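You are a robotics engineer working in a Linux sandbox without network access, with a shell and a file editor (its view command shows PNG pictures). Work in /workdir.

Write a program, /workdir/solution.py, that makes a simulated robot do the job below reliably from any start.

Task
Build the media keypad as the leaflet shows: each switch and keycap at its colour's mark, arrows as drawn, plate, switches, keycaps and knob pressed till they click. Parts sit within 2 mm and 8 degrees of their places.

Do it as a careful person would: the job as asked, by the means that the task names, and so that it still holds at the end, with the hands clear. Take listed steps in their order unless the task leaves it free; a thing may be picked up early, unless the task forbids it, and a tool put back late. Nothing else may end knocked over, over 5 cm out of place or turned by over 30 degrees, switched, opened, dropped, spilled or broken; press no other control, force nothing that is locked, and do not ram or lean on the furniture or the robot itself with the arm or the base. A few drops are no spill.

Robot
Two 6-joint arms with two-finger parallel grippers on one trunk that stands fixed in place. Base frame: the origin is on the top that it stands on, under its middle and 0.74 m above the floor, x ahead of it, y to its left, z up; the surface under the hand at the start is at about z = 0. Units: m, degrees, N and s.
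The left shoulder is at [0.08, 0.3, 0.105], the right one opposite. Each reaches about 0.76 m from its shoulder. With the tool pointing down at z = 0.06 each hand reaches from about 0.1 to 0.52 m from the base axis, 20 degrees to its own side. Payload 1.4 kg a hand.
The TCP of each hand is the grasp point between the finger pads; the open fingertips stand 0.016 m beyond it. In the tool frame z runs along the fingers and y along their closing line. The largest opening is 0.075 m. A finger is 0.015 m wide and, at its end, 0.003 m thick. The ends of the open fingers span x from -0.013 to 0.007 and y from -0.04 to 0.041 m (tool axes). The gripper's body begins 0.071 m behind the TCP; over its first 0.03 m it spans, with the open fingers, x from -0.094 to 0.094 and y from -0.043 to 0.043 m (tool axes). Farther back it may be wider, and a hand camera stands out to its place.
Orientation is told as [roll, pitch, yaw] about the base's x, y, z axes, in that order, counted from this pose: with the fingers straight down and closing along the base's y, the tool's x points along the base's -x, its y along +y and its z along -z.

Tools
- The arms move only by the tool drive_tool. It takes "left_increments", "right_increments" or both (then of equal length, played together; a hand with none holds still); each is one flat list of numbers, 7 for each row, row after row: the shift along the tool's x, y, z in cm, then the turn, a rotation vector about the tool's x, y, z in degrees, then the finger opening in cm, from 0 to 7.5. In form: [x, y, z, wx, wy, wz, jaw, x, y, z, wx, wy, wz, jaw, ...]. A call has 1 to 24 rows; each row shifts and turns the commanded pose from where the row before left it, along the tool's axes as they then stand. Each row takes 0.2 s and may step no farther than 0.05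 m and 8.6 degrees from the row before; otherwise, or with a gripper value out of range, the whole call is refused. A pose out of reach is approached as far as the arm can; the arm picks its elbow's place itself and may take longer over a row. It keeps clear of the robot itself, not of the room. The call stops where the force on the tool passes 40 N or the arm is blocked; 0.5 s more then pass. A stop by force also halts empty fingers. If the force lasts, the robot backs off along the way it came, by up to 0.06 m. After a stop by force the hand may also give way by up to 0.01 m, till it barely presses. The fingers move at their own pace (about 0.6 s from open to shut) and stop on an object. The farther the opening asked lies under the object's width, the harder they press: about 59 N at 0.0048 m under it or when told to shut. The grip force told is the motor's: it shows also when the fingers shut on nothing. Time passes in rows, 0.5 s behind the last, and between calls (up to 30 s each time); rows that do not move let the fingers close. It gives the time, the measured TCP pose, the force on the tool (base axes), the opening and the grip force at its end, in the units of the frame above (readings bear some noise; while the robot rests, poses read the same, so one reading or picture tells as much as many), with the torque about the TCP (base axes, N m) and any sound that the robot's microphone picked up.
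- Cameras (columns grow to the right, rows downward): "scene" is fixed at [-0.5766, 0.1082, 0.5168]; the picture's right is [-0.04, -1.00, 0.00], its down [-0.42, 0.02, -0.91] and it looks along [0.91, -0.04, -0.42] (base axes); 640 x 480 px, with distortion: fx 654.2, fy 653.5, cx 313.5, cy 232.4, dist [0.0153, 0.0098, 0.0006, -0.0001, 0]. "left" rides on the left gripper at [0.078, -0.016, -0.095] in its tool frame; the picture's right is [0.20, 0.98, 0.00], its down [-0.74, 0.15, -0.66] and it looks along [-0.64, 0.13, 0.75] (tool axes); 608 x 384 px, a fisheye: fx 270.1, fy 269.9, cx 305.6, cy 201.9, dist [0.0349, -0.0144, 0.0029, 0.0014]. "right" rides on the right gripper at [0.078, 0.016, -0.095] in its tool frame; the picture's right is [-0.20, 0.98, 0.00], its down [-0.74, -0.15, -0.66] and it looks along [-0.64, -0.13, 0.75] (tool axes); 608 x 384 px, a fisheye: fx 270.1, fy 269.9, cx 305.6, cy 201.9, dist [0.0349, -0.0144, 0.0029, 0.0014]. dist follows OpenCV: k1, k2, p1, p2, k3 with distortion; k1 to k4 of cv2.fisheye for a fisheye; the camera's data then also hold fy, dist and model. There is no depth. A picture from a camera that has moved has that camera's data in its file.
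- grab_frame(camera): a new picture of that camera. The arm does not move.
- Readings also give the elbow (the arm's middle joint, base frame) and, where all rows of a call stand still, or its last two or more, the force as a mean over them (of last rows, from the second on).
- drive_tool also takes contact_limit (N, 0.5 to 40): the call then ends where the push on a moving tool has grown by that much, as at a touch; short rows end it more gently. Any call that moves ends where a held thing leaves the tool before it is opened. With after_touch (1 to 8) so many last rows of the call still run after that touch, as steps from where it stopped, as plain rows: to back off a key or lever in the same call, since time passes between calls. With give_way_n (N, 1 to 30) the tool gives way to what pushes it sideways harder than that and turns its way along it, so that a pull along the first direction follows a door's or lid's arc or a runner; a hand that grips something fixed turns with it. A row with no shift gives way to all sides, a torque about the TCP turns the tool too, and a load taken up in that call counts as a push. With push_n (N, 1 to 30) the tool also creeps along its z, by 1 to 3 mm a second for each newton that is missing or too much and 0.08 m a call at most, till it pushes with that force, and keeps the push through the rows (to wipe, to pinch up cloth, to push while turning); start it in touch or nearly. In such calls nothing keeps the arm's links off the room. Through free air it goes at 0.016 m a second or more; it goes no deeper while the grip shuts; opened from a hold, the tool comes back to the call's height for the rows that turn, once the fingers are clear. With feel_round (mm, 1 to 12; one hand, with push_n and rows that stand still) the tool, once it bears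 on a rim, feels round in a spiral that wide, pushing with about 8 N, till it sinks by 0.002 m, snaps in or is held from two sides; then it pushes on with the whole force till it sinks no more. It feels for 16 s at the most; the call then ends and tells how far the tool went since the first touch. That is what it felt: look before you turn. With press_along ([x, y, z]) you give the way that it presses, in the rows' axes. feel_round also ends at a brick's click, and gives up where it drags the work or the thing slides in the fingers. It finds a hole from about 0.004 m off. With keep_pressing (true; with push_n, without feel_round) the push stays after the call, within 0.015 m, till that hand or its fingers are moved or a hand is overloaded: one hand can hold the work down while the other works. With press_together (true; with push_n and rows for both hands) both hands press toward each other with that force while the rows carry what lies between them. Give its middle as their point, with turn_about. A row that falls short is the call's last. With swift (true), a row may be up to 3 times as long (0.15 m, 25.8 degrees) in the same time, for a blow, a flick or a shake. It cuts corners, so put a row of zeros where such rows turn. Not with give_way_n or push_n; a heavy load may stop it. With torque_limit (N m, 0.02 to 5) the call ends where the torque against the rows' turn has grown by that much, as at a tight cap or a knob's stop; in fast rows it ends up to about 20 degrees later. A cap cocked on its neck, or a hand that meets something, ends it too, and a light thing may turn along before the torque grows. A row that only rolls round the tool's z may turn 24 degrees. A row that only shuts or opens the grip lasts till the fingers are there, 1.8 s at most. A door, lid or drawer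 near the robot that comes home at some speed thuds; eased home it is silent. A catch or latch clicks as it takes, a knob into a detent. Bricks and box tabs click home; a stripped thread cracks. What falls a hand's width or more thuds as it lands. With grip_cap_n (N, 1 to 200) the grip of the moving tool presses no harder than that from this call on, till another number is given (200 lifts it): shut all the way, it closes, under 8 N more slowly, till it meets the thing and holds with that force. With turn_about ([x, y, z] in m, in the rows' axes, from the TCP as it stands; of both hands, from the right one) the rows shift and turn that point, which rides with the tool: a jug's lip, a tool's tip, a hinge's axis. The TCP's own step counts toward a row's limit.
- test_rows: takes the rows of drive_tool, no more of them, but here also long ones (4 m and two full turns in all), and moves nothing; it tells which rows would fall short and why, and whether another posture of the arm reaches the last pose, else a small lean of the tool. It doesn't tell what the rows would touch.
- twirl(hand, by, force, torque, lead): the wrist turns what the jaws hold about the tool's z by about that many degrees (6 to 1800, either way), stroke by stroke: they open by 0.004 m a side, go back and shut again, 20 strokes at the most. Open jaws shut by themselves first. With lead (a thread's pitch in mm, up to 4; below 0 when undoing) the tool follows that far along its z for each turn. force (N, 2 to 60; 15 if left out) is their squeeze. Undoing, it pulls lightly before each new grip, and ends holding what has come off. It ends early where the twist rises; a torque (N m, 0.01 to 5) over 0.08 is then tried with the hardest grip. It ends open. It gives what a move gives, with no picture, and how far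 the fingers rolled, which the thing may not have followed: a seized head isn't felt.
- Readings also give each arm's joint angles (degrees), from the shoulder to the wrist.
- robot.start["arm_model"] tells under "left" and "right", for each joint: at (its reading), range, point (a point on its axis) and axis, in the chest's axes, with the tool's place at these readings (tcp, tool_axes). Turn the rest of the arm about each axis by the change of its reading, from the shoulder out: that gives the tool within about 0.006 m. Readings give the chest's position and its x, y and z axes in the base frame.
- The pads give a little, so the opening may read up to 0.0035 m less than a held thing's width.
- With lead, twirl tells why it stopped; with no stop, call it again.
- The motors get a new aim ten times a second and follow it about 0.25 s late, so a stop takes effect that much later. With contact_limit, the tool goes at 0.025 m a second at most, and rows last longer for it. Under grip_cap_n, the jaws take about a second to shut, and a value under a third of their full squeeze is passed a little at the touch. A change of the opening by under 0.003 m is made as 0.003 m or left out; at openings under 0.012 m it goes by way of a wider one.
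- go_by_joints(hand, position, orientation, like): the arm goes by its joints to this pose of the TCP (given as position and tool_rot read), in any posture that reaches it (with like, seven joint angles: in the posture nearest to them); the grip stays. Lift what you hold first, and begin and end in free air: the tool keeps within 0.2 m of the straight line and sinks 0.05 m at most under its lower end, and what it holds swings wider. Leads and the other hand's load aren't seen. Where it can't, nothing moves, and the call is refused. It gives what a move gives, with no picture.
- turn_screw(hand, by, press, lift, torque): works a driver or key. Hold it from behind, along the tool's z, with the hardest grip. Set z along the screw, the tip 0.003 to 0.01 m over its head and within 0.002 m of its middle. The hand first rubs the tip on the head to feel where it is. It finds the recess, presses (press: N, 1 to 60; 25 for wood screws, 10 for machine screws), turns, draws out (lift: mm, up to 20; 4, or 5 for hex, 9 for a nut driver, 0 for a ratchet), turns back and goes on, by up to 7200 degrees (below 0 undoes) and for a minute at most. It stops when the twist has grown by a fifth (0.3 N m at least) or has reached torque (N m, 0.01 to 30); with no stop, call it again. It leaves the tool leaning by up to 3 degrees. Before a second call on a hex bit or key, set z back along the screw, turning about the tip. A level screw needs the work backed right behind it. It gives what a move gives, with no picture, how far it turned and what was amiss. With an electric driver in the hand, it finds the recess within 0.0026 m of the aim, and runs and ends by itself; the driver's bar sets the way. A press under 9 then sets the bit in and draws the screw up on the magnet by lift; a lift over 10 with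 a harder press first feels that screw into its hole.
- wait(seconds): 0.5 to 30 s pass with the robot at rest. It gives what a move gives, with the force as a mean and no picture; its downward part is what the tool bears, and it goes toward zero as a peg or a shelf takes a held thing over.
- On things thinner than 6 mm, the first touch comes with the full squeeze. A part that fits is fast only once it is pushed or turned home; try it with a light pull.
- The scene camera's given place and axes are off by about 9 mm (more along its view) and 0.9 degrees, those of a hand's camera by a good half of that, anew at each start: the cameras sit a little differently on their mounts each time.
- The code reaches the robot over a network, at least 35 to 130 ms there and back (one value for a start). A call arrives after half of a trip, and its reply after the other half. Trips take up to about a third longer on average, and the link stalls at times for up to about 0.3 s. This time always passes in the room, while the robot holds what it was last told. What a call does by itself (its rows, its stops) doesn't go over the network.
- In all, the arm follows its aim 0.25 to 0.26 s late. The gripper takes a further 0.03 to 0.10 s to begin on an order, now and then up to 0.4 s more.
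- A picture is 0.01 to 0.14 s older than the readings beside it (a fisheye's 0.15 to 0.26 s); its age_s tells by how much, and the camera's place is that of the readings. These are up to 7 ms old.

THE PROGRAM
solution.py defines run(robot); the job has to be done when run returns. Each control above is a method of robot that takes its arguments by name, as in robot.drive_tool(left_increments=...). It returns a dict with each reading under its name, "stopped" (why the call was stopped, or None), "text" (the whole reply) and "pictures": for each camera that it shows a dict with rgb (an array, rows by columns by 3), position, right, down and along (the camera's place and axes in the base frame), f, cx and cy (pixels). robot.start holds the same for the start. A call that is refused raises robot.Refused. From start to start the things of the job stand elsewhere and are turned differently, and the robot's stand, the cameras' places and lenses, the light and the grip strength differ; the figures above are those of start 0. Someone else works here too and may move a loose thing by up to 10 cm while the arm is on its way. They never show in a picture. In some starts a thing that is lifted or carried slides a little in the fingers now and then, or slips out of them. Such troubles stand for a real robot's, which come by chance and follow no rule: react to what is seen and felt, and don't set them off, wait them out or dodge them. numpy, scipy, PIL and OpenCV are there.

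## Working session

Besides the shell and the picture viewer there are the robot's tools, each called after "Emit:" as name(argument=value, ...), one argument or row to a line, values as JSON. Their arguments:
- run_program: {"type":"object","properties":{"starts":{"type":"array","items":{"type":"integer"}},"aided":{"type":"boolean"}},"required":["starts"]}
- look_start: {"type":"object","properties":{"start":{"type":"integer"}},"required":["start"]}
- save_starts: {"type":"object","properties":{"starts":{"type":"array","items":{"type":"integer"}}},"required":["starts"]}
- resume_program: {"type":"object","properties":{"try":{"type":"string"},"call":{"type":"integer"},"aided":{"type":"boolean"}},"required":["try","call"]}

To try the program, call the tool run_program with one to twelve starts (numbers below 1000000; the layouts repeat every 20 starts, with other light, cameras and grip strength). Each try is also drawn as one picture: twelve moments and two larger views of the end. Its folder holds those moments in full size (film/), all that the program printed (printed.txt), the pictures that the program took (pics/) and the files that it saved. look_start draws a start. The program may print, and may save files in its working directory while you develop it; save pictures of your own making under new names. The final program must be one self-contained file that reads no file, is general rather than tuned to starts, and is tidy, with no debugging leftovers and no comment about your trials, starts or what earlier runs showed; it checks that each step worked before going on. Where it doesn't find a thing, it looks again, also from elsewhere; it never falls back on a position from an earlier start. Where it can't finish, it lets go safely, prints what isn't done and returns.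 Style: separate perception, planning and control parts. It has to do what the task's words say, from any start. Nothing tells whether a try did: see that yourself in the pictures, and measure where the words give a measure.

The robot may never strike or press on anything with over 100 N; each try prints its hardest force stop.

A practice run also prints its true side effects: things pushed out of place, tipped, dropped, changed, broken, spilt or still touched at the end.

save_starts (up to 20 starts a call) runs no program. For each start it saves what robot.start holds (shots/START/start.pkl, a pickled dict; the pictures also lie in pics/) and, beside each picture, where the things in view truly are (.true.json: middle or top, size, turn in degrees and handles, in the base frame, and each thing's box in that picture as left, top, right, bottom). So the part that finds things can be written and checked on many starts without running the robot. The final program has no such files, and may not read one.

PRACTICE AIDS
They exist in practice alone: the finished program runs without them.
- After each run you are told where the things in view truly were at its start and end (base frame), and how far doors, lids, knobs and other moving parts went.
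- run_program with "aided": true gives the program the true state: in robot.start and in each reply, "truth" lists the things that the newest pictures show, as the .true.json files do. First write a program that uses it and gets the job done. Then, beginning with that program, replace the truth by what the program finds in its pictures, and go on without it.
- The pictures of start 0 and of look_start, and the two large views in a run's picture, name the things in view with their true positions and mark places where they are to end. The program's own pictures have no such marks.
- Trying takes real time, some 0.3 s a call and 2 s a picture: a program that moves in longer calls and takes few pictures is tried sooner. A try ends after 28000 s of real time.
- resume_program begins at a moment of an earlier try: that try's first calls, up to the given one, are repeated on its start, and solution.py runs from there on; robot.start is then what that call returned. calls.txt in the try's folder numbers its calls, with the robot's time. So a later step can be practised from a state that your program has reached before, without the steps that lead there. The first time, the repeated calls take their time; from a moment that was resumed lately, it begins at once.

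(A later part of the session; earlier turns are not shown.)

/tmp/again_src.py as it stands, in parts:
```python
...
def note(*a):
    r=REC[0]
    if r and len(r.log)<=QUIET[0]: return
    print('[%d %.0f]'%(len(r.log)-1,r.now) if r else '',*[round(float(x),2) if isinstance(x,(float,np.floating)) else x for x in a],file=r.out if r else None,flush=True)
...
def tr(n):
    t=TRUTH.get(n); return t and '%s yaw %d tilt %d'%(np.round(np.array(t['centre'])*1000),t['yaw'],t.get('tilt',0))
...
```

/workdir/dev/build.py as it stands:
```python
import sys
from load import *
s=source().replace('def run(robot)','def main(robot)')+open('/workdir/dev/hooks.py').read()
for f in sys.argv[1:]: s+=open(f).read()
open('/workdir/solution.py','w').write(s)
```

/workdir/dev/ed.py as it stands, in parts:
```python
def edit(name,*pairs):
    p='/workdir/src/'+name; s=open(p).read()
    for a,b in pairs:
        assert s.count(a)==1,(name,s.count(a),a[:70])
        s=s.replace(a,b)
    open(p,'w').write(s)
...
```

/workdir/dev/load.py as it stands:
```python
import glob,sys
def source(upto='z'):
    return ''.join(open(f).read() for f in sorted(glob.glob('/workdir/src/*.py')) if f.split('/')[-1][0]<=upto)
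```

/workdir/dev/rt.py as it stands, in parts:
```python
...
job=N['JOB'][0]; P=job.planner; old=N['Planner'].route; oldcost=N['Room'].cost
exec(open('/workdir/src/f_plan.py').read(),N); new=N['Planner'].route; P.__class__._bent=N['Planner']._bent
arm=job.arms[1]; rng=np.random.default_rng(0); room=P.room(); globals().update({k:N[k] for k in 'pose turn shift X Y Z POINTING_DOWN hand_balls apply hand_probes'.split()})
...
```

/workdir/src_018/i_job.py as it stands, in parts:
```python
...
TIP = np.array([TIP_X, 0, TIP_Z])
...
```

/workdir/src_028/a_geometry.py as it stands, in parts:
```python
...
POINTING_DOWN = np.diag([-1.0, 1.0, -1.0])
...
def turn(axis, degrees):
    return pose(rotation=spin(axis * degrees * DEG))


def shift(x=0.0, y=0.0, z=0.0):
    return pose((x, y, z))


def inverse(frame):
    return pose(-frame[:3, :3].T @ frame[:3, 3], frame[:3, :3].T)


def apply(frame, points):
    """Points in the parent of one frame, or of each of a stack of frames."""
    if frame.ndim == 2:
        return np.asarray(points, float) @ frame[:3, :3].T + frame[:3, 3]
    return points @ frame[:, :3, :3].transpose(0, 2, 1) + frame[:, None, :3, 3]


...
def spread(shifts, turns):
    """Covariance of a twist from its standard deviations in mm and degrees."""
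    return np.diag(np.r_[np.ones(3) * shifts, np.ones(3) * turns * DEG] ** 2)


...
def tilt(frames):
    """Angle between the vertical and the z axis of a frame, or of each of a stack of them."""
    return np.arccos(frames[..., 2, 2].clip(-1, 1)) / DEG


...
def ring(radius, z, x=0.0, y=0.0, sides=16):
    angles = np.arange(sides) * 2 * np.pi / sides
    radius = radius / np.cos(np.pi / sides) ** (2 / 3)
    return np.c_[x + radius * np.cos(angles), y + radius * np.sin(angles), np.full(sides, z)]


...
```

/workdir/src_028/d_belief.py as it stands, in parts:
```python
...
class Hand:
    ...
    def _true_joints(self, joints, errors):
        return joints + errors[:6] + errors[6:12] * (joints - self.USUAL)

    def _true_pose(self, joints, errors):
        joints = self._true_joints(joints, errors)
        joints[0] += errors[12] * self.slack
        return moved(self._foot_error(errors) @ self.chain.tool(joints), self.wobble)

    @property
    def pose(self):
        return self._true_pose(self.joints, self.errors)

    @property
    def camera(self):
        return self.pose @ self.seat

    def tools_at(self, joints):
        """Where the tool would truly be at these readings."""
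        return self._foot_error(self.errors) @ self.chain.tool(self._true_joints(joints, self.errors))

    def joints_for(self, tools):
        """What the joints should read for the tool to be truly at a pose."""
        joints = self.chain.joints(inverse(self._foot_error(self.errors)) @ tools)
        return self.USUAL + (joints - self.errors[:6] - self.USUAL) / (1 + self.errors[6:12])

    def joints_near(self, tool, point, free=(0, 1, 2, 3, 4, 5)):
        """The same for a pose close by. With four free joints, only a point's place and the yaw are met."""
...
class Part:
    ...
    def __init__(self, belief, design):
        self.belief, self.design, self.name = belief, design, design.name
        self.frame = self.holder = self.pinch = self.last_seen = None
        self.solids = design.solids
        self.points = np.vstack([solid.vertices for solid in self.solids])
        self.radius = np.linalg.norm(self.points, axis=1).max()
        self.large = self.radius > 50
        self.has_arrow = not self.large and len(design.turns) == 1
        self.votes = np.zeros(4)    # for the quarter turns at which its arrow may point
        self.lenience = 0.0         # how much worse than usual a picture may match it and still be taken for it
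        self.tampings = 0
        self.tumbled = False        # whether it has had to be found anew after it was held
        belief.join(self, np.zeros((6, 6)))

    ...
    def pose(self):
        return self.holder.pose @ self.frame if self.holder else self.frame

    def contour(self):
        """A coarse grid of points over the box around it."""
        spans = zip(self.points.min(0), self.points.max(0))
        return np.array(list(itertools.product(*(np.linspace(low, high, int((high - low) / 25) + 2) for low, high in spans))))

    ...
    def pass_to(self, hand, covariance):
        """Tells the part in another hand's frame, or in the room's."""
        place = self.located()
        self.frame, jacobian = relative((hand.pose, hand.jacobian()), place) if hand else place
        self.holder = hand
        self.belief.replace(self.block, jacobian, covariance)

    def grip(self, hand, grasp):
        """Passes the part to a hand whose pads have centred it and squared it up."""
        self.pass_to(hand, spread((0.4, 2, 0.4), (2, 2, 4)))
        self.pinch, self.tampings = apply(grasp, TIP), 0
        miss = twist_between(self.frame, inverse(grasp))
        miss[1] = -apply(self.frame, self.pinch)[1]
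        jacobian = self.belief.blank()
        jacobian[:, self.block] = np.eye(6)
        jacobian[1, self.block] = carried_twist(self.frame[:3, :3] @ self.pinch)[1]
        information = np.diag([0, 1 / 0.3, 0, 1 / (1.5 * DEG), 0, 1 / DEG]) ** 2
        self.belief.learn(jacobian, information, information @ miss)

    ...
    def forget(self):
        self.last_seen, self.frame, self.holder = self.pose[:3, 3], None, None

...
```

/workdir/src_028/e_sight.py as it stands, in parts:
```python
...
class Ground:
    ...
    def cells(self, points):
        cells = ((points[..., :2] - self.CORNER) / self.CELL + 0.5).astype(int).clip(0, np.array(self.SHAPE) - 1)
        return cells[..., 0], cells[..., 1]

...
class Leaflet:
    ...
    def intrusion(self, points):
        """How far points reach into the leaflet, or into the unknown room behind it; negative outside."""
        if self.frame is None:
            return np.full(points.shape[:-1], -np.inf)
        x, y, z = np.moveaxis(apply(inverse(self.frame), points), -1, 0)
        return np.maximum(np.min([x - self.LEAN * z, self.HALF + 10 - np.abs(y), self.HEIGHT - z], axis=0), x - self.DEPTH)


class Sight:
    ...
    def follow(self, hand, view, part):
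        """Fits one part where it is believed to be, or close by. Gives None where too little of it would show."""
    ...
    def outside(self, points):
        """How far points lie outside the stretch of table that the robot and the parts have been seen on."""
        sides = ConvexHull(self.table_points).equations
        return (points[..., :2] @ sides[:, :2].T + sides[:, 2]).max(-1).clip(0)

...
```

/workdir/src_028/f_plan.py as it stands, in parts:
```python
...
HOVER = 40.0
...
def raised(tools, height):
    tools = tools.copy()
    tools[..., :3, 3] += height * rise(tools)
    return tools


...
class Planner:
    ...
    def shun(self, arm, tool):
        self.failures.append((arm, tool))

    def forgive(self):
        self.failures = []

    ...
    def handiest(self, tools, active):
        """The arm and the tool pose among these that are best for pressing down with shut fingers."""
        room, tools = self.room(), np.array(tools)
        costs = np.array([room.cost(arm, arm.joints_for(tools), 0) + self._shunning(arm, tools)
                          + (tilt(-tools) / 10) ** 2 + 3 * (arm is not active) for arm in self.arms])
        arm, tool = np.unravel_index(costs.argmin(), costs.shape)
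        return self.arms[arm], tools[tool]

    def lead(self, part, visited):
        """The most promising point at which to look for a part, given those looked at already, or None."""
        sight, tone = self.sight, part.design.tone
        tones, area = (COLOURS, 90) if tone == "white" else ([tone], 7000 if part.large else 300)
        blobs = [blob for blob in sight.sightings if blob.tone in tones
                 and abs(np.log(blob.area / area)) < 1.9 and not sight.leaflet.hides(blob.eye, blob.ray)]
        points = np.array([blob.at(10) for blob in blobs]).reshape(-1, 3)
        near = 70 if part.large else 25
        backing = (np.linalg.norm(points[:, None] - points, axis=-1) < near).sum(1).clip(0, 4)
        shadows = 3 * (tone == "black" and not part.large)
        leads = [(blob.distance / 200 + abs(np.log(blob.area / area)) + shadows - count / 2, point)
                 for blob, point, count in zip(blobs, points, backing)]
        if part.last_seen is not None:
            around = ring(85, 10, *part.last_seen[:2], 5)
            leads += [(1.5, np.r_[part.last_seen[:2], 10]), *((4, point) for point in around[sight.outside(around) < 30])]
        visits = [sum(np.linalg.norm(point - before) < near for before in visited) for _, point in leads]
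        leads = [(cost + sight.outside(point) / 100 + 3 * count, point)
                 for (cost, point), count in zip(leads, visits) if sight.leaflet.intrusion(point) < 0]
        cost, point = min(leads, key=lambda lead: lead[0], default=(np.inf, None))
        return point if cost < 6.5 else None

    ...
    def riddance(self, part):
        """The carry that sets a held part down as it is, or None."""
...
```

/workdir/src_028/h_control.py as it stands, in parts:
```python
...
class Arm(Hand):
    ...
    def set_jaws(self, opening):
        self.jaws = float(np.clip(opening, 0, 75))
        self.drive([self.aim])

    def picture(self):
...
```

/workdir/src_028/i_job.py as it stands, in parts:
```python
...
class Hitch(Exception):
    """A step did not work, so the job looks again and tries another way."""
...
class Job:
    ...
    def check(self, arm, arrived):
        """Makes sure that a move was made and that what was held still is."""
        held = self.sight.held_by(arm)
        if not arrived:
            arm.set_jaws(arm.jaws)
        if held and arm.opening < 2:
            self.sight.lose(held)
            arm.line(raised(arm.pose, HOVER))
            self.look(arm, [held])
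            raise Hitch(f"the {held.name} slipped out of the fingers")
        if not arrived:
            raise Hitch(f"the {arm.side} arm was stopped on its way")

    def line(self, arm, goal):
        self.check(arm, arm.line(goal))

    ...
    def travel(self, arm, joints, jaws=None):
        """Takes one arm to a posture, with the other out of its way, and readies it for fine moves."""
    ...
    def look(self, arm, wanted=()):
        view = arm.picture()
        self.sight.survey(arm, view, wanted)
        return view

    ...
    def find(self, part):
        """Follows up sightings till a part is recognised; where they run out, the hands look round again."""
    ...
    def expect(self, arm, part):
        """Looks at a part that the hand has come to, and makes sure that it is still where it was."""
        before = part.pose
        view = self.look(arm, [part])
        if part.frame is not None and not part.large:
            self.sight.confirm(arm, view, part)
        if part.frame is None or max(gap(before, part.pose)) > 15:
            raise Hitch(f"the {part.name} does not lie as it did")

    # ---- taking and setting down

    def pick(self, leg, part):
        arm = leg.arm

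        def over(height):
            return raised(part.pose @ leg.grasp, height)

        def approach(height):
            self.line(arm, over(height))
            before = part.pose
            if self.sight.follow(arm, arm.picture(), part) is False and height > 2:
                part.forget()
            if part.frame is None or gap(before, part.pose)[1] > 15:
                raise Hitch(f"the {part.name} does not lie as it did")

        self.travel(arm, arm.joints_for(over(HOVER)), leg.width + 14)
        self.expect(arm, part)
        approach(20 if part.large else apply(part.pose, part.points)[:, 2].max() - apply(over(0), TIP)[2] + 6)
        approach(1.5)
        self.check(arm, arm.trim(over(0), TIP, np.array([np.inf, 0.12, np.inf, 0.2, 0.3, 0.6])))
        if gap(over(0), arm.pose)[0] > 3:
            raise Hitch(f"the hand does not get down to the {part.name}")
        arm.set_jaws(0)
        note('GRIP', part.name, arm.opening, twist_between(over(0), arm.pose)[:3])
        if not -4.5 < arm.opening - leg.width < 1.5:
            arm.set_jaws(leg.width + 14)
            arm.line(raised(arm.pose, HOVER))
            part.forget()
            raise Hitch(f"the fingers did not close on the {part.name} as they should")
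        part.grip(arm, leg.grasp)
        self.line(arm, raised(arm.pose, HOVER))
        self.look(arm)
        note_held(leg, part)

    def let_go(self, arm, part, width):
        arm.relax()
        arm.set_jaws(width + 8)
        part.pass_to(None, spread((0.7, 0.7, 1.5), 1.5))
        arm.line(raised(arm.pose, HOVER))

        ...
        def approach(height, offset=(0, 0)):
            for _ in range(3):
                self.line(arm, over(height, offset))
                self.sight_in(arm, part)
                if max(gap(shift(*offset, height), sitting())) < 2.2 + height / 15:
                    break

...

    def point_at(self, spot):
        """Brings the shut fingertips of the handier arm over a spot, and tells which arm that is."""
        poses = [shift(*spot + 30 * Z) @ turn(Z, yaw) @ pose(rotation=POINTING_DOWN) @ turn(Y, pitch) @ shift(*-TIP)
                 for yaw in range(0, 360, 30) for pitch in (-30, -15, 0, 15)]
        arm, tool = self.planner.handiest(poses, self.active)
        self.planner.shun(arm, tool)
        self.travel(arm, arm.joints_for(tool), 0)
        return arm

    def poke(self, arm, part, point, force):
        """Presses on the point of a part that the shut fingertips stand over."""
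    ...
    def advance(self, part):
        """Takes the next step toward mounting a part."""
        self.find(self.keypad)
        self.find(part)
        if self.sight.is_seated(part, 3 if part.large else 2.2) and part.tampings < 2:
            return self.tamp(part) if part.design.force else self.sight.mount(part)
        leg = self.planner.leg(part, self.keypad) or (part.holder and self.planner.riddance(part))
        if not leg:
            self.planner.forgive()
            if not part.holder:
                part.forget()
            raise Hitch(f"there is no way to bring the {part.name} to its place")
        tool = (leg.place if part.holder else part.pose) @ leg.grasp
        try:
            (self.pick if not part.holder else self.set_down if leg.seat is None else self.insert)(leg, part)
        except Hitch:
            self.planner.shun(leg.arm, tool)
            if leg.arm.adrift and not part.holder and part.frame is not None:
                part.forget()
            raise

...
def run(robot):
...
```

```bash
cd /workdir/dev; cat > t_e.py <<'E'
from ed import *
edit('d_belief.py',("""        self.tampings = 0
        self.tumbled""","""        self.tampings = 0
        self.fumbles = 0            # how often the fingers have failed to get hold of it where it lies
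        self.tumbled"""),
("""        self.pinch, self.tampings = apply(grasp, TIP), 0
""","""        self.pinch, self.tampings, self.fumbles = apply(grasp, TIP), 0, 0
"""),
('''    def contour(self):
''','''    @property
    def top(self):
        """The point over its middle that is as high as it reaches."""
        points = apply(self.pose, self.points)
        return np.r_[(points.min(0) + points.max(0))[:2] / 2, points[:, 2].max()]

    def contour(self):
'''))
edit('f_plan.py',('''    def lead(self, part, visited):
''','''    def way_out(self, part):
        """The level step that takes a part best away from what lies around it."""
        room, steps = self.room(without=part), ring(35, 0, sides=12)
        points = apply(part.pose, part.contour()) + np.linspace(0.25 * steps, 1.25 * steps, 5)[:, :, None]
        costs = room.wide[room.ground.cells(points)] + room.leaflet.intrusion(points).clip(-40) + self.sight.outside(points)
        return steps[(costs.mean((0, 2)) + self.random.uniform(0, 0.5, len(steps))).argmin()]

    def lead(self, part, visited):
'''))
edit('i_job.py',
("approach(20 if part.large else apply(part.pose, part.points)[:, 2].max() - apply(over(0), TIP)[2] + 6)","approach(20 if part.large else part.top[2] - apply(over(0), TIP)[2] + 6)"),
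('''    def point_at(self, spot):
        """Brings the shut fingertips of the handier arm over a spot, and tells which arm that is."""
        poses = [shift(*spot + 30 * Z) @ turn(Z, yaw) @ pose(rotation=POINTING_DOWN) @ turn(Y, pitch) @ shift(*-TIP)
                 for yaw in range(0, 360, 30) for pitch in (-30, -15, 0, 15)]
        arm, tool = self.planner.handiest(poses, self.active)
        self.planner.shun(arm, tool)
        self.travel(arm, arm.joints_for(tool), 0)
        return arm

''',''),
('''    # ---- taking and setting down

''','''    # ---- taking and setting down

    def point_at(self, spot):
        """Brings the shut fingertips of the handier arm over a spot, and tells which arm that is."""
        poses = [shift(*spot + 2 * Z) @ turn(Z, yaw) @ pose(rotation=POINTING_DOWN) @ turn(Y, pitch) @ shift(*-TIP)
                 for yaw in range(0, 360, 30) for pitch in (-30, -15, 0, 15)]
        arm, tool = self.planner.handiest(poses, self.active)
        self.planner.shun(arm, tool)
        self.travel(arm, arm.joints_for(shift(z=28) @ tool), 0)
        return arm

    def drag(self, part):
        """Draws a toppled part that the fingers cannot get round into the open, with their tips resting on it."""
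        print(f"The {part.name} lies too tight to be taken, so it is drawn aside.")
        arm = self.point_at(part.top)
        self.expect(arm, part)
        axes, step = pose(rotation=arm.pose[:3, :3]), self.planner.way_out(part)
        note('DRAG', part.name, part.top, step, tr(part.name))

        def over(offset):
            return shift(*part.top + offset) @ axes @ shift(*-TIP)

        self.line(arm, over(5 * Z))
        self.sight.follow(arm, arm.picture(), part)
        self.check(arm, arm.run([arm.joints_near(over(share * step - 5 * Z), TIP) for share in np.linspace(0, 1, 8)]))
        note('DRAWN', apply(arm.pose, TIP) - part.top, arm.force)
        part.fumbles = 0
        part.forget()
        arm.line(raised(arm.pose, HOVER))
        self.look(arm)
        note('DRAGGED', part.name, tr(part.name))

'''),
('''        leg = self.planner.leg(part, self.keypad) or (part.holder and self.planner.riddance(part))
        if not leg:
            self.planner.forgive()
            if not part.holder:
                part.forget()
''','''        if part.fumbles >= 2 and not part.large and tilt(part.pose) > 20:
            return self.drag(part)
        leg = self.planner.leg(part, self.keypad) or (part.holder and self.planner.riddance(part))
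        if not leg:
            self.planner.forgive()
            if not part.holder:
                part.fumbles += 1
                part.forget()
'''),
('''            raise Hitch(f"the hand does not get down to the {part.name}")
''','''            part.fumbles += 1
            raise Hitch(f"the hand does not get down to the {part.name}")
'''),
('''            arm.line(raised(arm.pose, HOVER))
            part.forget()
            raise Hitch(f"the fingers did not close''','''            arm.line(raised(arm.pose, HOVER))
            part.fumbles += 1
            part.forget()
            raise Hitch(f"the fingers did not close'''))
E
python t_e.py; dev=1; cd ..; dev/n.sh 028_start166 385 520 | head -60
```

```text
[386 453] GRIP purple sw 13.2 [-0.27 -0.01 -0.15]
[389 456] HELD purple sw 13.2 [-0.4 -0.2 1. 0.8 -0.6 -0.8]
[389 456] leg purple sw left cost 0.79 0.0 tilt 1.01 to [376.13 116.48 14.97] SEAT
[390 458] TEXT stopped in row 3 (left hand): the held thing left the tool; the commanded pose is now the measured one heard: thud | stopped in row 3 (left hand): the held
[394 461] HITCH the purple sw slipped out of the fingers
[403 472] FOUND purple sw [349.5 85.6 12.4] yaw -71 tilt 99 | true [349. 95. 8.] yaw 14 tilt 99
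[403 472] leg purple sw left cost 139.73 109.85 tilt 60.0 to [300. 0. 1.03] STOPOVER
[421 494] HITCH the hand does not get down to the purple sw
[421 494] leg purple sw left cost 146.43 116.55 tilt 60.0 to [300. 0. 1.03] STOPOVER
[440 517] HITCH the hand does not get down to the purple sw
[440 517] leg purple sw left cost 155.52 106.6 tilt 90.0 to [300. 0. 5.88] STOPOVER
[440 517] HITCH there is no way to bring the purple sw to its place
[453 538] FOUND purple sw [350.9 85.4 8.7] yaw -68 tilt 98 | true [349. 95. 8.] yaw 14 tilt 99
[453 538] leg purple sw left cost 132.61 109.72 tilt 60.0 to [300. 0. 1.03] STOPOVER
[471 561] HITCH the hand does not get down to the purple sw
[471 561] leg purple sw left cost 139.39 116.5 tilt 60.0 to [300. 0. 1.03] STOPOVER
[490 584] HITCH the hand does not get down to the purple sw
[490 584] leg purple sw left cost 148.52 106.6 tilt 90.0 to [300. 0. 5.88] STOPOVER
[504 601] HITCH the hand does not get down to the purple sw
[504 601] leg purple sw left cost 150.34 127.46 tilt 60.0 to [300. 0. 1.03] STOPOVER
[504 601] HITCH there is no way to bring the purple sw to its place
[509 610] FOUND purple sw [349.7 86. 10.8] yaw -63 tilt 97 | true [349. 95. 8.] yaw 14 tilt 99
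[509 610] leg purple sw left cost 132.4 109.52 tilt 60.0 to [300. 0. 1.03] STOPOVER
```

```bash
cd /workdir/dev; cat > test_drag.py <<'E'

_insert=Job.insert; DONE=set(); RNG=np.random.default_rng(5)
def insert(self,leg,part):
    if part.large or part.name in DONE: return _insert(self,leg,part)
    DONE.add(part.name); arm=leg.arm
    seat=leg.seat.copy(); side=RNG.choice([-1,1])
    def over(h,dy): return self.keypad.pose@shift(0,dy,h)@seat@inverse(part.frame)
    self.travel(arm,arm.joints_for(over(HOVER,0))); self.expect(arm,self.keypad)
    dy=side*RNG.uniform(31,36) if 'switch' in part.name else side*RNG.uniform(30,37)
    self.line(arm,over(14 if 'switch' in part.name else 3,dy))
    arm.set_jaws(leg.width+8); note('DROPPED',part.name,dy)
    part.pass_to(None,spread(5,5)); part.forget(); part.pinch=np.zeros(3)
    arm.line(raised(arm.pose,HOVER)); self.look(arm)
    self.find(part); note('LIES',part.name,(inverse(self.keypad.pose)@part.pose)[:3,3],tilt(part.pose))
    if FORCE: part.fumbles=2
Job.insert=insert
FORCE=True
E
python build.py test_drag.py; cd ..; python -c "import solution"
```

```text
(no output)
```

Emit:
run_program(
  starts=[142,143,144,145],
  aided=true,
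)

```text
start 142: the program ran to its end; ended at 1673 s after 1272 calls; force stops 0; side effects: none; picture: runs/029_start142/film.png
truly, at the start (base frame, m): keypad case middle [0.318, 0.135, 0.012], turned -65.0 degrees; circuit board middle [0.336, 0.31, 0.012], turned 143.0 degrees; switch plate middle [0.504, 0.28, 0.016], turned -135.0 degrees; red key switch middle [0.22, -0.182, 0.009], turned -47.0 degrees; yellow key switch middle [0.19, 0.129, 0.009], turned 38.0 degrees; green key switch middle [0.104, -0.149, 0.009], turned -38.0 degrees; blue key switch middle [0.137, 0.055, 0.009], turned 112.0 degrees; purple key switch middle [0.306, 0.026, 0.009], turned 98.0 degrees; red keycap middle [0.156, 0.193, 0.006], turned 26.0 degrees; yellow keycap middle [0.168, 0.022, 0.006], turned -165.0 degrees; green keycap middle [0.127, 0.258, 0.006], turned 11.0 degrees; blue keycap middle [0.015, -0.137, 0.006], turned -109.0 degrees; purple keycap middle [0.067, -0.031, 0.006], turned -131.0 degrees; volume knob middle [0.268, -0.078, 0.008], turned -50.0 degrees; board rest middle [0.428, 0.339, 0.007], turned -105.0 degrees; plate rest middle [0.504, 0.28, 0.007], turned -135.0 degrees
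truly, at the end (base frame, m): keypad case middle [0.318, 0.134, 0.012], turned -65.0 degrees; circuit board middle [0.319, 0.134, 0.025], turned -65.0 degrees; switch plate middle [0.318, 0.134, 0.019], turned -65.0 degrees; red key switch middle [0.291, 0.192, 0.023], turned 115.0 degrees; yellow key switch middle [0.301, 0.172, 0.023], turned -65.0 degrees; green key switch middle [0.311, 0.151, 0.023], turned -155.0 degrees; blue key switch middle [0.32, 0.13, 0.023], turned -64.0 degrees; purple key switch middle [0.33, 0.109, 0.023], turned -155.0 degrees; red keycap middle [0.286, 0.03, 0.006], turned 130.0 degrees; yellow keycap middle [0.168, 0.022, 0.006], turned -165.0 degrees; green keycap middle [0.127, 0.258, 0.006], turned 11.0 degrees; blue keycap middle [0.015, -0.137, 0.006], turned -109.0 degrees; purple keycap middle [0.067, -0.031, 0.006], turned -131.0 degrees; volume knob middle [0.268, -0.078, 0.008], turned -50.0 degrees; computer mouse middle [0.272, -0.421, 0.019], turned -120.0 degrees; board rest middle [0.428, 0.339, 0.007], turned -105.0 degrees
itch.
The red key switch lies too tight to be taken, so it is drawn aside.
The yellow key switch lies too tight to be taken, so it is drawn aside.
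The green key switch lies too tight to be taken, so it is drawn aside.
The blue key switch lies too tight to be taken, so it is drawn aside.
The purple key switch lies too tight to be taken, so it is drawn aside.
The red keycap lies too tight to be taken, so it is drawn aside.
Trying again: there is no way to bring the red keycap to its place.
Trying again: there is no way to bring the red keycap to its place.
The red keycap lies too tight to be taken, so it is drawn aside.
Trying again: there is no way to bring the red keycap to its place.
Trying again: there is no way to bring the red keycap to its place.
The red keycap lies too tight to be taken, so it is drawn aside.
Trying again: there is no way to bring the red keycap to its place.
Trying again: there is no way to bring the red keycap to its place.
The red keycap lies too tight to be taken, so it is drawn aside.
Trying again: there is no way to bring the red keycap to its place.
Trying again: there is no way to bring the red keycap to its place.
The red keycap lies too tight to be taken, so it is drawn aside.
Trying again: there is no way to bring the red keycap to its place.
Trying again: there is no way to bring the red keycap to its place.
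The red keycap lies too tight to be taken, so it is drawn aside.
Trying again: there is no way to bring the red keycap to its place.
Trying again: there is no way to bring the red keycap to its place.
The red keycap lies too tight to be taken, so it is drawn aside.
Trying again: there is no way to bring the red keycap to its place.
Trying again: there is no way to bring the red keycap to its place.
The red keycap lies too tight to be taken, so it is drawn aside.
Trying again: there is no way to bring the red keycap to its place.
Trying again: there is no way to bring the red keycap to its place.
The red keycap lies too tight to be taken, so it is drawn aside.
Trying again: there is no way to bring the red keycap to its place.
Trying again: there is no way to bring the red keycap to its place.
The red keycap lies too tight to be taken, so it is drawn aside.
Not finished: the red keycap could not be mounted; the red keycap is not mounted; the yellow keycap is not mounted; the green keycap is not mounted; the blue keycap is not mounted; the purple keycap is not mounted; the volume knob is not mounted.
cpu 243 calls 1273

start 143: the program ran to its end; ended at 2339 s after 1857 calls; force stops 0; side effects: none; picture: runs/029_start143/film.png
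truly, at the start (base frame, m): keypad case middle [0.298, 0.229, 0.012], turned -25.0 degrees; circuit board middle [0.537, 0.144, 0.01], turned 40.0 degrees; switch plate middle [0.507, 0.231, 0.016], turned -129.0 degrees; red key switch middle [0.173, -0.039, 0.014], turned -135.0 degrees; yellow key switch middle [0.38, 0.054, 0.009], turned 91.0 degrees; green key switch middle [0.205, -0.105, 0.009], turned 176.0 degrees; blue key switch middle [0.256, -0.023, 0.009], turned 44.0 degrees; purple key switch middle [0.197, -0.015, 0.014], turned -135.0 degrees; red keycap middle [0.176, 0.186, 0.006], turned -136.0 degrees; yellow keycap middle [0.108, -0.045, 0.006], turned -146.0 degrees; green keycap middle [0.287, 0.008, 0.006], turned 21.0 degrees; blue keycap middle [0.032, -0.097, 0.006], turned 142.0 degrees; purple keycap middle [0.215, 0.136, 0.006], turned -179.0 degrees; volume knob middle [0.429, 0.039, 0.008], turned 17.0 degrees; board rest middle [0.452, 0.339, 0.007], turned -135.0 degrees; computer mouse middle [0.307, -0.386, 0.019], turned -120.0 degrees
truly, at the end (base frame, m): keypad case middle [0.297, 0.228, 0.012], turned -26.0 degrees; circuit board middle [0.297, 0.227, 0.025], turned -26.0 degrees; switch plate middle [0.297, 0.228, 0.019], turned -27.0 degrees; red key switch middle [0.24, 0.256, 0.023], turned -116.0 degrees; yellow key switch middle [0.261, 0.246, 0.023], turned -116.0 degrees; green key switch middle [0.281, 0.236, 0.023], turned -27.0 degrees; blue key switch middle [0.302, 0.225, 0.023], turned 64.0 degrees; purple key switch middle [0.322, 0.215, 0.023], turned 154.0 degrees; red keycap middle [0.24, 0.256, 0.034], turned -116.0 degrees; yellow keycap middle [0.261, 0.246, 0.034], turned -26.0 degrees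; green keycap middle [0.281, 0.236, 0.034], turned -26.0 degrees; blue keycap middle [0.302, 0.225, 0.034], turned -26.0 degrees; purple keycap middle [0.322, 0.215, 0.034], turned -117.0 degrees; volume knob middle [0.349, 0.201, 0.031], turned 144.0 degrees; computer mouse middle [0.307, -0.386, 0.019], turned -120.0 degrees; board rest middle [0.452, 0.339, 0.007], turned -135.0 degrees
The red key switch lies too tight to be taken, so it is drawn aside.
Trying again: there is no way to bring the red key switch to its place.
Trying again: there is no way to bring the red key switch to its place.
The red key switch lies too tight to be taken, so it is drawn aside.
Trying again: the hand does not get down to the red key switch.
Trying again: the hand does not get down to the red key switch.
The red key switch lies too tight to be taken, so it is drawn aside.
The yellow key switch lies too tight to be taken, so it is drawn aside.
The green key switch lies too tight to be taken, so it is drawn aside.
The blue key switch lies too tight to be taken, so it is drawn aside.
Trying again: the blue key switch does not lie as it did.
The purple key switch lies too tight to be taken, so it is drawn aside.
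Trying again: the hand does not get down to the purple key switch.
The red keycap lies too tight to be taken, so it is drawn aside.
Trying again: there is no way to bring the red keycap to its place.
Trying again: there is no way to bring the red keycap to its place.
The red keycap lies too tight to be taken, so it is drawn aside.
Trying again: the volume knob does not go in.
Trying again: the volume knob does not lie as it did.
The keypad is built.
cpu 269 calls 1858

start 144: the program ran to its end; ended at 1469 s after 1141 calls; force stops 0; side effects: none; picture: runs/029_start144/film.png
truly, at the start (base frame, m): keypad case middle [0.385, 0.205, 0.012], turned 134.0 degrees; circuit board middle [0.335, 0.335, 0.01], turned -175.0 degrees; switch plate middle [0.358, 0.474, 0.016], turned -76.0 degrees; red key switch middle [0.358, 0.08, 0.009], turned -97.0 degrees; yellow key switch middle [0.188, 0.248, 0.009], turned -153.0 degrees; green key switch middle [0.393, 0.008, 0.009], turned -172.0 degrees; blue key switch middle [0.296, 0.041, 0.014], turned -89.0 degrees; purple key switch middle [0.297, 0.007, 0.014], turned -89.0 degrees; red keycap middle [0.161, 0.194, 0.006], turned 107.0 degrees; yellow keycap middle [0.175, -0.03, 0.006], turned -123.0 degrees; green keycap middle [0.097, 0.145, 0.006], turned 100.0 degrees; blue keycap middle [0.121, 0.05, 0.006], turned -105.0 degrees; purple keycap middle [0.275, 0.15, 0.006], turned 51.0 degrees; volume knob middle [0.428, 0.07, 0.008], turned 34.0 degrees; plate rest middle [0.358, 0.474, 0.007], turned -76.0 degrees; leaflet middle [0.626, 0.204, 0.133], turned -88.0 degrees
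truly, at the end (base frame, m): keypad case middle [0.385, 0.205, 0.012], turned 134.0 degrees; circuit board middle [0.385, 0.205, 0.025], turned 134.0 degrees; switch plate middle [0.385, 0.205, 0.019], turned 134.0 degrees; red key switch middle [0.43, 0.159, 0.023], turned 135.0 degrees; yellow key switch middle [0.414, 0.176, 0.023], turned -46.0 degrees; green key switch middle [0.398, 0.192, 0.023], turned 45.0 degrees; blue key switch middle [0.382, 0.208, 0.023], turned -135.0 degrees; purple key switch middle [0.366, 0.225, 0.023], turned -46.0 degrees; red keycap middle [0.43, 0.159, 0.034], turned -135.0 degrees; yellow keycap middle [0.397, 0.317, 0.006], turned -180.0 degrees; green keycap middle [0.097, 0.145, 0.006], turned 100.0 degrees; blue keycap middle [0.121, 0.05, 0.006], turned -105.0 degrees; purple keycap middle [0.275, 0.15, 0.006], turned 51.0 degrees; volume knob middle [0.428, 0.07, 0.008], turned 34.0 degrees; board rest middle [0.23, 0.459, 0.007], turned -90.0 degrees; plate rest middle [0.358, 0.474, 0.007], turned -76.0 degrees
 taken, so it is drawn aside.
The yellow key switch lies too tight to be taken, so it is drawn aside.
The green key switch lies too tight to be taken, so it is drawn aside.
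The blue key switch lies too tight to be taken, so it is drawn aside.
The purple key switch lies too tight to be taken, so it is drawn aside.
Trying again: the purple key switch has turned in the fingers.
The red keycap lies too tight to be taken, so it is drawn aside.
The yellow keycap lies too tight to be taken, so it is drawn aside.
Trying again: there is no way to bring the yellow keycap to its place.
Trying again: there is no way to bring the yellow keycap to its place.
The yellow keycap lies too tight to be taken, so it is drawn aside.
Trying again: there is no way to bring the yellow keycap to its place.
Trying again: there is no way to bring the yellow keycap to its place.
The yellow keycap lies too tight to be taken, so it is drawn aside.
Trying again: there is no way to bring the yellow keycap to its place.
Trying again: there is no way to bring the yellow keycap to its place.
The yellow keycap lies too tight to be taken, so it is drawn aside.
Trying again: there is no way to bring the yellow keycap to its place.
Trying again: there is no way to bring the yellow keycap to its place.
The yellow keycap lies too tight to be taken, so it is drawn aside.
Trying again: there is no way to bring the yellow keycap to its place.
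Trying again: there is no way to bring the yellow keycap to its place.
The yellow keycap lies too tight to be taken, so it is drawn aside.
Trying again: there is no way to bring the yellow keycap to its place.
Trying again: there is no way to bring the yellow keycap to its place.
The yellow keycap lies too tight to be taken, so it is drawn aside.
Trying again: there is no way to bring the yellow keycap to its place.
Trying again: there is no way to bring the yellow keycap to its place.
The yellow keycap lies too tight to be taken, so it is drawn aside.
Trying again: there is no way to bring the yellow keycap to its place.
Trying again: there is no way to bring the yellow keycap to its place.
The yellow keycap lies too tight to be taken, so it is drawn aside.
Trying again: there is no way to bring the yellow keycap to its place.
Not finished: the yellow keycap could not be mounted; the yellow keycap is not mounted; the green keycap is not mounted; the blue keycap is not mounted; the purple keycap is not mounted; the volume knob is not mounted.
cpu 218 calls 1142

start 145: the program ran to its end; ended at 1705 s after 1319 calls; force stops 0; side effects: none; picture: runs/029_start145/film.png
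truly, at the start (base frame, m): keypad case middle [0.352, -0.171, 0.012], turned -170.0 degrees; circuit board middle [0.144, -0.01, 0.01], turned 97.0 degrees; switch plate middle [0.378, 0.053, 0.016], turned -102.0 degrees; red key switch middle [0.356, -0.352, 0.009], turned 93.0 degrees; yellow key switch middle [0.208, -0.151, 0.009], turned -159.0 degrees; green key switch middle [0.14, -0.328, 0.009], turned 170.0 degrees; blue key switch middle [0.3, -0.337, 0.014], turned -90.0 degrees; purple key switch middle [0.148, -0.201, 0.009], turned 84.0 degrees; red keycap middle [0.134, -0.153, 0.006], turned -154.0 degrees; yellow keycap middle [0.158, -0.437, 0.006], turned -117.0 degrees; green keycap middle [0.23, -0.107, 0.006], turned 158.0 degrees; blue keycap middle [0.348, -0.396, 0.006], turned -64.0 degrees; purple keycap middle [0.224, -0.354, 0.006], turned 112.0 degrees; volume knob middle [0.442, -0.306, 0.008], turned 175.0 degrees; switch holder middle [0.3, -0.371, 0.004], turned -90.0 degrees; headphones middle [0.63, 0.284, 0.037], turned -102.0 degrees
truly, at the end (base frame, m): 
t lie as it did.
The yellow key switch lies too tight to be taken, so it is drawn aside.
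The green key switch lies too tight to be taken, so it is drawn aside.
The blue key switch lies too tight to be taken, so it is drawn aside.
Trying again: the blue key switch does not lie as it did.
The purple key switch lies too tight to be taken, so it is drawn aside.
The red keycap lies too tight to be taken, so it is drawn aside.
Trying again: there is no way to bring the red keycap to its place.
Trying again: there is no way to bring the red keycap to its place.
The red keycap lies too tight to be taken, so it is drawn aside.
Trying again: there is no way to bring the red keycap to its place.
Trying again: there is no way to bring the red keycap to its place.
The red keycap lies too tight to be taken, so it is drawn aside.
Trying again: there is no way to bring the red keycap to its place.
Trying again: there is no way to bring the red keycap to its place.
The red keycap lies too tight to be taken, so it is drawn aside.
Trying again: there is no way to bring the red keycap to its place.
Trying again: there is no way to bring the red keycap to its place.
The red keycap lies too tight to be taken, so it is drawn aside.
Trying again: there is no way to bring the red keycap to its place.
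Trying again: there is no way to bring the red keycap to its place.
The red keycap lies too tight to be taken, so it is drawn aside.
Trying again: there is no way to bring the red keycap to its place.
Trying again: there is no way to bring the red keycap to its place.
The red keycap lies too tight to be taken, so it is drawn aside.
Trying again: there is no way to bring the red keycap to its place.
Trying again: there is no way to bring the red keycap to its place.
The red keycap lies too tight to be taken, so it is drawn aside.
Trying again: there is no way to bring the red keycap to its place.
Trying again: there is no way to bring the red keycap to its place.
The red keycap lies too tight to be taken, so it is drawn aside.
Trying again: there is no way to bring the red keycap to its place.
Trying again: there is no way to bring the red keycap to its place.
The red keycap lies too tight to be taken, so it is drawn aside.
Not finished: the red keycap could not be mounted; the red keycap is not mounted; the yellow keycap is not mounted; the green keycap is not mounted; the blue keycap is not mounted; the purple keycap is not mounted; the volume knob is not mounted.
cpu 267 calls 1320
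```

```bash
cd /workdir; for s in 142 143 144 145; do echo == $s; grep -h "LIES\|DRAG\|DRAWN" runs/029_start$s/notes.txt | sed 's/  */ /g; s/key switch/sw/; s/keycap/cap/' | cut -c1-130 | head -36; done
```

```text
== 142
[412 574] LIES red sw [-58.75 40.71 10.07] 99.74
[418 584] DRAG red sw [320.26 207.61 15.84] [35.82 0. 0. ] [322. 208. 8.] yaw 66 tilt 99
[422 590] DRAWN [35.29 0.07 -4.22] [-1.5 -0.1 0.1]
[425 592] DRAGGED red sw [322. 209. 8.] yaw 68 tilt 99
[469 645] DRAG red sw [320.52 208.38 16.39] [31.02 17.91 0. ] [322. 209. 8.] yaw 68 tilt 99
[473 651] DRAWN [30.08 17.33 -4.07] [-2. -0.4 0.2]
[476 653] DRAGGED red sw [323. 209. 8.] yaw 69 tilt 99
[522 714] DRAG red sw [321.22 208.94 15.78] [31.02 17.91 0. ] [323. 209. 8.] yaw 69 tilt 99
[526 719] DRAWN [30.44 18.3 -3.67] [-2.6 1. 0.7]
[529 722] DRAGGED red sw [331. 223. 8.] yaw -49 tilt 99
[658 876] LIES yellow sw [49.95 90.49 2.52] 31.01
[663 883] DRAG yellow sw [421.33 130.46 18.27] [-35.82 0. 0. ] [422. 131. 8.] yaw -16 tilt 31
[667 888] DRAWN [-36.65 -0.69 -6. ] [ 3.2 -0.6 -0.3]
[670 891] DRAGGED yellow sw [414. 129. 9.] yaw -24 tilt 50
[755 992] LIES green sw [-18.6 92.1 16.66] 136.88
[760 1000] DRAG green sw [398.16 192.23 18.74] [ 17.91 -31.02 0. ] [398. 193. 8.] yaw -66 tilt 137
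[764 1005] DRAWN [ 17.3 -30.6 -4.57] [-2.4 1. -0.3]
[767 1007] DRAGGED green sw [405. 181. 8.] yaw -103 tilt 99
[859 1114] LIES blue sw [-37.31 -74.18 0.09] 28.87
[864 1122] DRAG blue sw [235.35 134.43 18.09] [-31.02 17.91 0. ] [236. 133. 8.] yaw 19 tilt 31
[868 1128] DRAWN [-31.14 16.81 -6.35] [ 2.2 0.3 -0.3]
[871 1130] DRAGGED blue sw [231. 130. 8.] yaw 27 tilt 31
[975 1250] LIES purple sw [ 15.99 178.72 9.3 ] 77.93
[981 1262] DRAG purple sw [493.77 199.42 15.94] [-31.02 -17.91 0. ] [494. 200. 8.] yaw 32 tilt 78
[985 1268] DRAWN [-30.59 -14.08 -5.5 ] [ 0.7 0.6 -1.3]
[988 1270] DRAGGED purple sw [488. 197. 8.] yaw 32 tilt 31
[1086 1384] LIES red cap [-65.5 -70.4 12.51] 102.49
[1091 1391] DRAG red cap [229.97 165.99 21.84] [ 17.91 -31.02 0. ] [232. 166. 9.] yaw -155 tilt 102
[1095 1397] DRAWN [ 13. -29.51 -4.65] [-1.2 1.8 -0.9]
[1098 1399] DRAGGED red cap [264. 150. 6.] yaw 139 tilt 180
[1110 1420] DRAG red cap [262.9 151.44 13.4 ] [-31.02 -17.91 0. ] [264. 150. 6.] yaw 139 tilt 180
[1114 1425] DRAWN [-26.11 -15.39 -0.81] [1. 0.2 3.1]
[1117 1428] DRAGGED red cap [264. 150. 6.] yaw 139 tilt 180
[1129 1450] DRAG red cap [239.26 135.88 19.85] [ 17.91 -31.02 0. ] [264. 150. 6.] yaw 139 tilt 180
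[1133 1455] DRAWN [ 17.5 -30.76 -4.02] [-1. 1.9 0.3]
[1136 1458] DRAGGED red cap [264. 150. 6.] yaw 139 tilt 180
== 143
[318 467] LIES red sw [-48.49 36.47 14.73] 138.63
[323 475] DRAG red sw [275.42 281.66 17.39] [35.82 0. 0. ] [276. 281. 8.] yaw -20 tilt 137
[327 480] DRAWN [36.72 1.87 -5.1 ] [-2.3 0.1 -0.3]
[330 482] DRAGGED red sw [290. 277. 8.] yaw -3 tilt 137
[350 516] DRAG red sw [289.15 277.27 17.75] [35.82 0. 0. ] [290. 277. 8.] yaw -3 tilt 137
[354 522] DRAWN [37.58 -1.17 -3.99] [-1.6 -0.2 -1.2]
[357 524] DRAGGED red sw [299. 277. 8.] yaw 177 tilt 78
[394 571] DRAG red sw [297.22 277.87 16.12] [35.82 0. 0. ] [299. 277. 8.] yaw 177 tilt 78
[398 577] DRAWN [34.71 -0.52 -4.68] [-2.6 -0.6 0.4]
[401 579] DRAGGED red sw [314. 277. 8.] yaw 177 tilt 31
[491 684] LIES yellow sw [-5.66 76.11 6.07] 80.21
[496 691] DRAG yellow sw [327.95 307.59 16.81] [ 17.91 -31.02 0. ] [330. 307. 8.] yaw -24 tilt 78
[500 696] DRAWN [ 14.89 -28.93 -4.61] [-1.4 -0.7 -0.3]
[503 699] DRAGGED yellow sw [331. 309. 8.] yaw -24 tilt 99
[617 840] LIES green sw [-19.33 132.29 9.37] 97.15
[622 847] DRAG green sw [332.78 348.52 16.86] [-17.91 -31.02 0. ] [334. 348. 8.] yaw -25 tilt 99
[626 853] DRAWN [-16.43 -30.43 -6.98] [ 1.4 0.4 -1. ]
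[629 855] DRAGGED green sw [336. 336. 8.] yaw -16 tilt 137
[788 1053] LIES blue sw [ 3.08 -70.43 6.22] 76.03
[793 1060] DRAG blue sw [274.43 171.92 16.26] [ 31.02 -17.91 0. ] [276. 171. 8.] yaw 65 tilt 78
[797 1066] DRAWN [ 27.99 -16.86 -5.16] [-2.2 1.4 -0.4]
[800 1069] DRAGGED blue sw [278. 173. 8.] yaw -117 tilt 99
[931 1233] LIES purple sw [32.96 88.48 11.17] 98.0
[936 1240] DRAG purple sw [372.51 291.14 16.2 ] [-31.02 -17.91 0. ] [374. 290. 8.] yaw 49 tilt 99
[940 1246] DRAWN [-30.38 -17.01 -4.88] [ 1.1 -0.5 0.5]
[943 1248] DRAGGED purple sw [359. 282. 8.] yaw 120 tilt 78
[1068 1398] LIES red cap [-65.24 -70.98 11.46] 102.71
[1073 1405] DRAG red cap [210.58 197.35 21.1 ] [35.82 0. 0. ] [212. 198. 9.] yaw 65 tilt 102
[1077 1411] DRAWN [34.14 -2.46 -4.43] [-2. 1.1 -0.7]
[1080 1413] DRAGGED red cap [214. 198. 9.] yaw 64 tilt 102
[1092 1436] DRAG red cap [212.68 197.28 21.12] [-31.02 -17.91 0. ] [214. 198. 9.] yaw 64 tilt 102
[1096 1442] DRAWN [-31.93 -16.42 -5.91] [ 2. -0.7 -0.4]
[1099 1444] DRAGGED red cap [207. 192. 6.] yaw -117 tilt 0
[1170 1528] LIES yellow cap [-40.88 -36.93 1.55] 0.82
[1272 1643] LIES green cap [-63.82 65.75 -0.16] 3.21
[1372 1759] LIES blue cap [ 3.78 -35.46 0.11] 1.19
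== 144
[184 254] LIES red sw [14.36 66.49 12.23] 97.11
[189 261] DRAG red sw [321.46 163.31 17.28] [ 17.91 -31.02 0. ] [323. 163. 8.] yaw -51 tilt 99
[193 267] DRAWN [ 15.33 -28.71 -4.93] [-1.6 1. -0.1]
[196 269] DRAGGED red sw [323. 163. 8.] yaw -52 tilt 99
[334 442] LIES yellow sw [-41.6 138.35 7.5 ] 99.8
[340 453] DRAG yellow sw [320.17 84.41 14.37] [35.82 0. 0. ] [322. 84. 8.] yaw 133 tilt 99
[344 459] DRAWN [33.82 0.51 -5.88] [-2.9 1.6 -0.7]
[347 461] DRAGGED yellow sw [334. 88. 8.] yaw 117 tilt 137
[475 612] LIES green sw [-41.66 54.65 1.98] 29.66
[480 619] DRAG green sw [372.99 140.26 18.05] [-35.82 0. 0. ] [374. 140. 8.] yaw 38 tilt 31
[484 624] DRAWN [-34.98 1.09 -5.65] [ 1.8 -1.1 0. ]
[487 627] DRAGGED green sw [366. 147. 8.] yaw 45 tilt 99
[590 745] LIES blue sw [ 5.64 -28.8 9.59] 98.24
[595 752] DRAG blue sw [408.16 235.26 16.04] [-17.91 31.02 0. ] [409. 235. 8.] yaw -46 tilt 99
[599 758] DRAWN [-14.58 27.12 -5.28] [ 3. -1.2 0.2]
[602 760] DRAGGED blue sw [414. 238. 8.] yaw -43 tilt 137
[727 916] LIES purple sw [ 0.09 59.27 5.63] 74.46
[732 923] DRAG purple sw [339.63 172.67 15.94] [ -0. -35.82 0. ] [340. 171. 8.] yaw 117 tilt 78
[736 929] DRAWN [ -1.18 -36.07 -4.67] [-2.6 1.9 -1.5]
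[739 931] DRAGGED purple sw [343. 165. 8.] yaw 110 tilt 31
[856 1066] LIES red cap [-57.86 -80.39 12.4 ] 102.07
[862 1076] DRAG red cap [485.3 216.93 20.11] [-31.02 17.91 0. ] [487. 216. 9.] yaw 110 tilt 102
[866 1082] DRAWN [-31.53 18.61 -6.04] [ 4. -1.2 0.7]
[869 1084] DRAGGED red cap [479. 237. 6.] yaw -60 tilt 0
[972 1207] LIES yellow cap [-13.59 -62.09 14.36] 179.62
[977 1215] DRAG yellow cap [440.65 238.67 14.03] [ 0. 35.82 0. ] [441. 238. 6.] yaw -173 tilt 180
[981 1220] DRAWN [ 0.07 30.51 -2.14] [ 0.7 -0.4 1.9]
[984 1223] DRAGGED yellow cap [440. 263. 6.] yaw -175 tilt 180
[996 1243] DRAG yellow cap [439.44 262.86 14.1 ] [ 17.91 -31.02 0. ] [440. 263. 6.] yaw -175 tilt 180
[1000 1249] DRAWN [ 17.33 -30.76 -4.9 ] [-4.2 1. -1.6]
[1003 1251] DRAGGED yellow cap [440. 256. 6.] yaw -171 tilt 180
[1019 1278] DRAG yellow cap [439.68 256.13 13.01] [-31.02 17.91 0. ] [440. 256. 6.] yaw -171 tilt 180
[1023 1284] DRAWN [-25. 13.56 -0.19] [3.5 0. 3. ]
[1026 1286] DRAGGED yellow cap [418. 269. 6.] yaw -166 tilt 180
[1038 1306] DRAG yellow cap [416.78 268.97 13.82] [-31.02 17.91 0. ] [418. 269. 6.] yaw -166 tilt 180
[1042 1312] DRAWN [-24.84 14.74 -0.55] [ 4.3 -1.1 3.1]
== 145
[177 229] LIES red sw [-55.36 129.23 -1.64] 34.24
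[182 236] DRAG red sw [ 425.38 -284.39 19.23] [-17.91 31.02 0. ] [ 426. -282. 8.] yaw -85 tilt 31
[186 241] DRAWN [-18.03 30.39 -7.2 ] [ 2.4 0.5 -0.2]
[189 243] DRAGGED red sw [ 425. -272. 8.] yaw 102 tilt 99
[394 503] LIES yellow sw [-94.24 99.26 0.86] 31.4
[399 509] DRAG yellow sw [ 462.44 -258.24 19.19] [-31.02 17.91 0. ] [ 464. -257. 8.] yaw 28 tilt 31
[403 514] DRAWN [-31.35 13.53 -6.53] [ 3.6 0.8 -0.5]
[406 517] DRAGGED yellow sw [ 457. -256. 8.] yaw 37 tilt 31
[506 630] LIES green sw [-16.41 29.33 8.3 ] 99.54
[511 638] DRAG green sw [ 373.26 -206.49 16.82] [ 17.91 -31.02 0. ] [ 374. -205. 8.] yaw -80 tilt 99
[515 644] DRAWN [ 16.64 -29.17 -6.18] [-1.2 -0.5 0.2]
[518 646] DRAGGED green sw [ 383. -215. 8.] yaw -69 tilt 137
[758 952] LIES blue sw [ 8.6 -130.65 3.1 ] 30.44
[763 958] DRAG blue sw [323.17 -47.48 18.79] [-31.02 17.91 0. ] [324. -46. 8.] yaw -170 tilt 31
[767 964] DRAWN [-30.36 16.9 -6.67] [ 3.7 2.3 -0.2]
[770 966] DRAGGED blue sw [311. -44. 8.] yaw -169 tilt 78
[945 1173] LIES purple sw [28.35 72.87 4.5 ] 76.89
[950 1179] DRAG purple sw [ 333.58 -239.38 15.34] [-35.82 0. 0. ] [ 334. -238. 8.] yaw 102 tilt 78
[954 1185] DRAWN [-11.97 4.08 1.68] [ 3. -0.2 3.4]
[957 1187] DRAGGED purple sw [ 330. -237. 8.] yaw -79 tilt 99
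[1127 1404] LIES red cap [-63.45 -29.34 15.96] 100.44
[1132 1412] DRAG red cap [ 409.59 -128.36 23.67] [ 0. 35.82 0. ] [ 411. -126. 9.] yaw -165 tilt 102
[1136 1417] DRAWN [ 1.34 34.01 -4.82] [-2.9 -1.6 -0.9]
[1139 1420] DRAGGED red cap [ 411. -126. 9.] yaw -165 tilt 102
[1159 1458] DRAG red cap [ 410.76 -127.79 20.54] [-17.91 31.02 0. ] [ 411. -126. 9.] yaw -165 tilt 102
[1163 1464] DRAWN [-15.43 27.93 -2.07] [ 0.3 -0.2 -0.8]
[1166 1466] DRAGGED red cap [ 408. -116. 6.] yaw -165 tilt 180
[1178 1487] DRAG red cap [ 406.88 -117.42 13.39] [-17.91 31.02 0. ] [ 408. -116. 6.] yaw -165 tilt 180
[1182 1493] DRAWN [-14.96 26.59 0.51] [ 0. -1.2 2.3]
[1185 1495] DRAGGED red cap [394. -88. 6.] yaw -166 tilt 180
[1197 1516] DRAG red cap [392.3 -89.99 13.79] [-31.02 -17.91 0. ] [394. -88. 6.] yaw -166 tilt 180
[1201 1522] DRAWN [-24.58 -12.58 0.21] [3.1 1.8 1.3]
[1204 1525] DRAGGED red cap [394. -88. 6.] yaw -166 tilt 180
[1216 1546] DRAG red cap [380.24 -98.49 14.11] [-31.02 -17.91 0. ] [394. -88. 6.] yaw -166 tilt 180
[1220 1552] DRAWN [-26.43 -12.25 0.36] [1.6 1.3 2.5]
[1223 1554] DRAGGED red cap [ 370. -105. 6.] yaw -169 tilt 180
```

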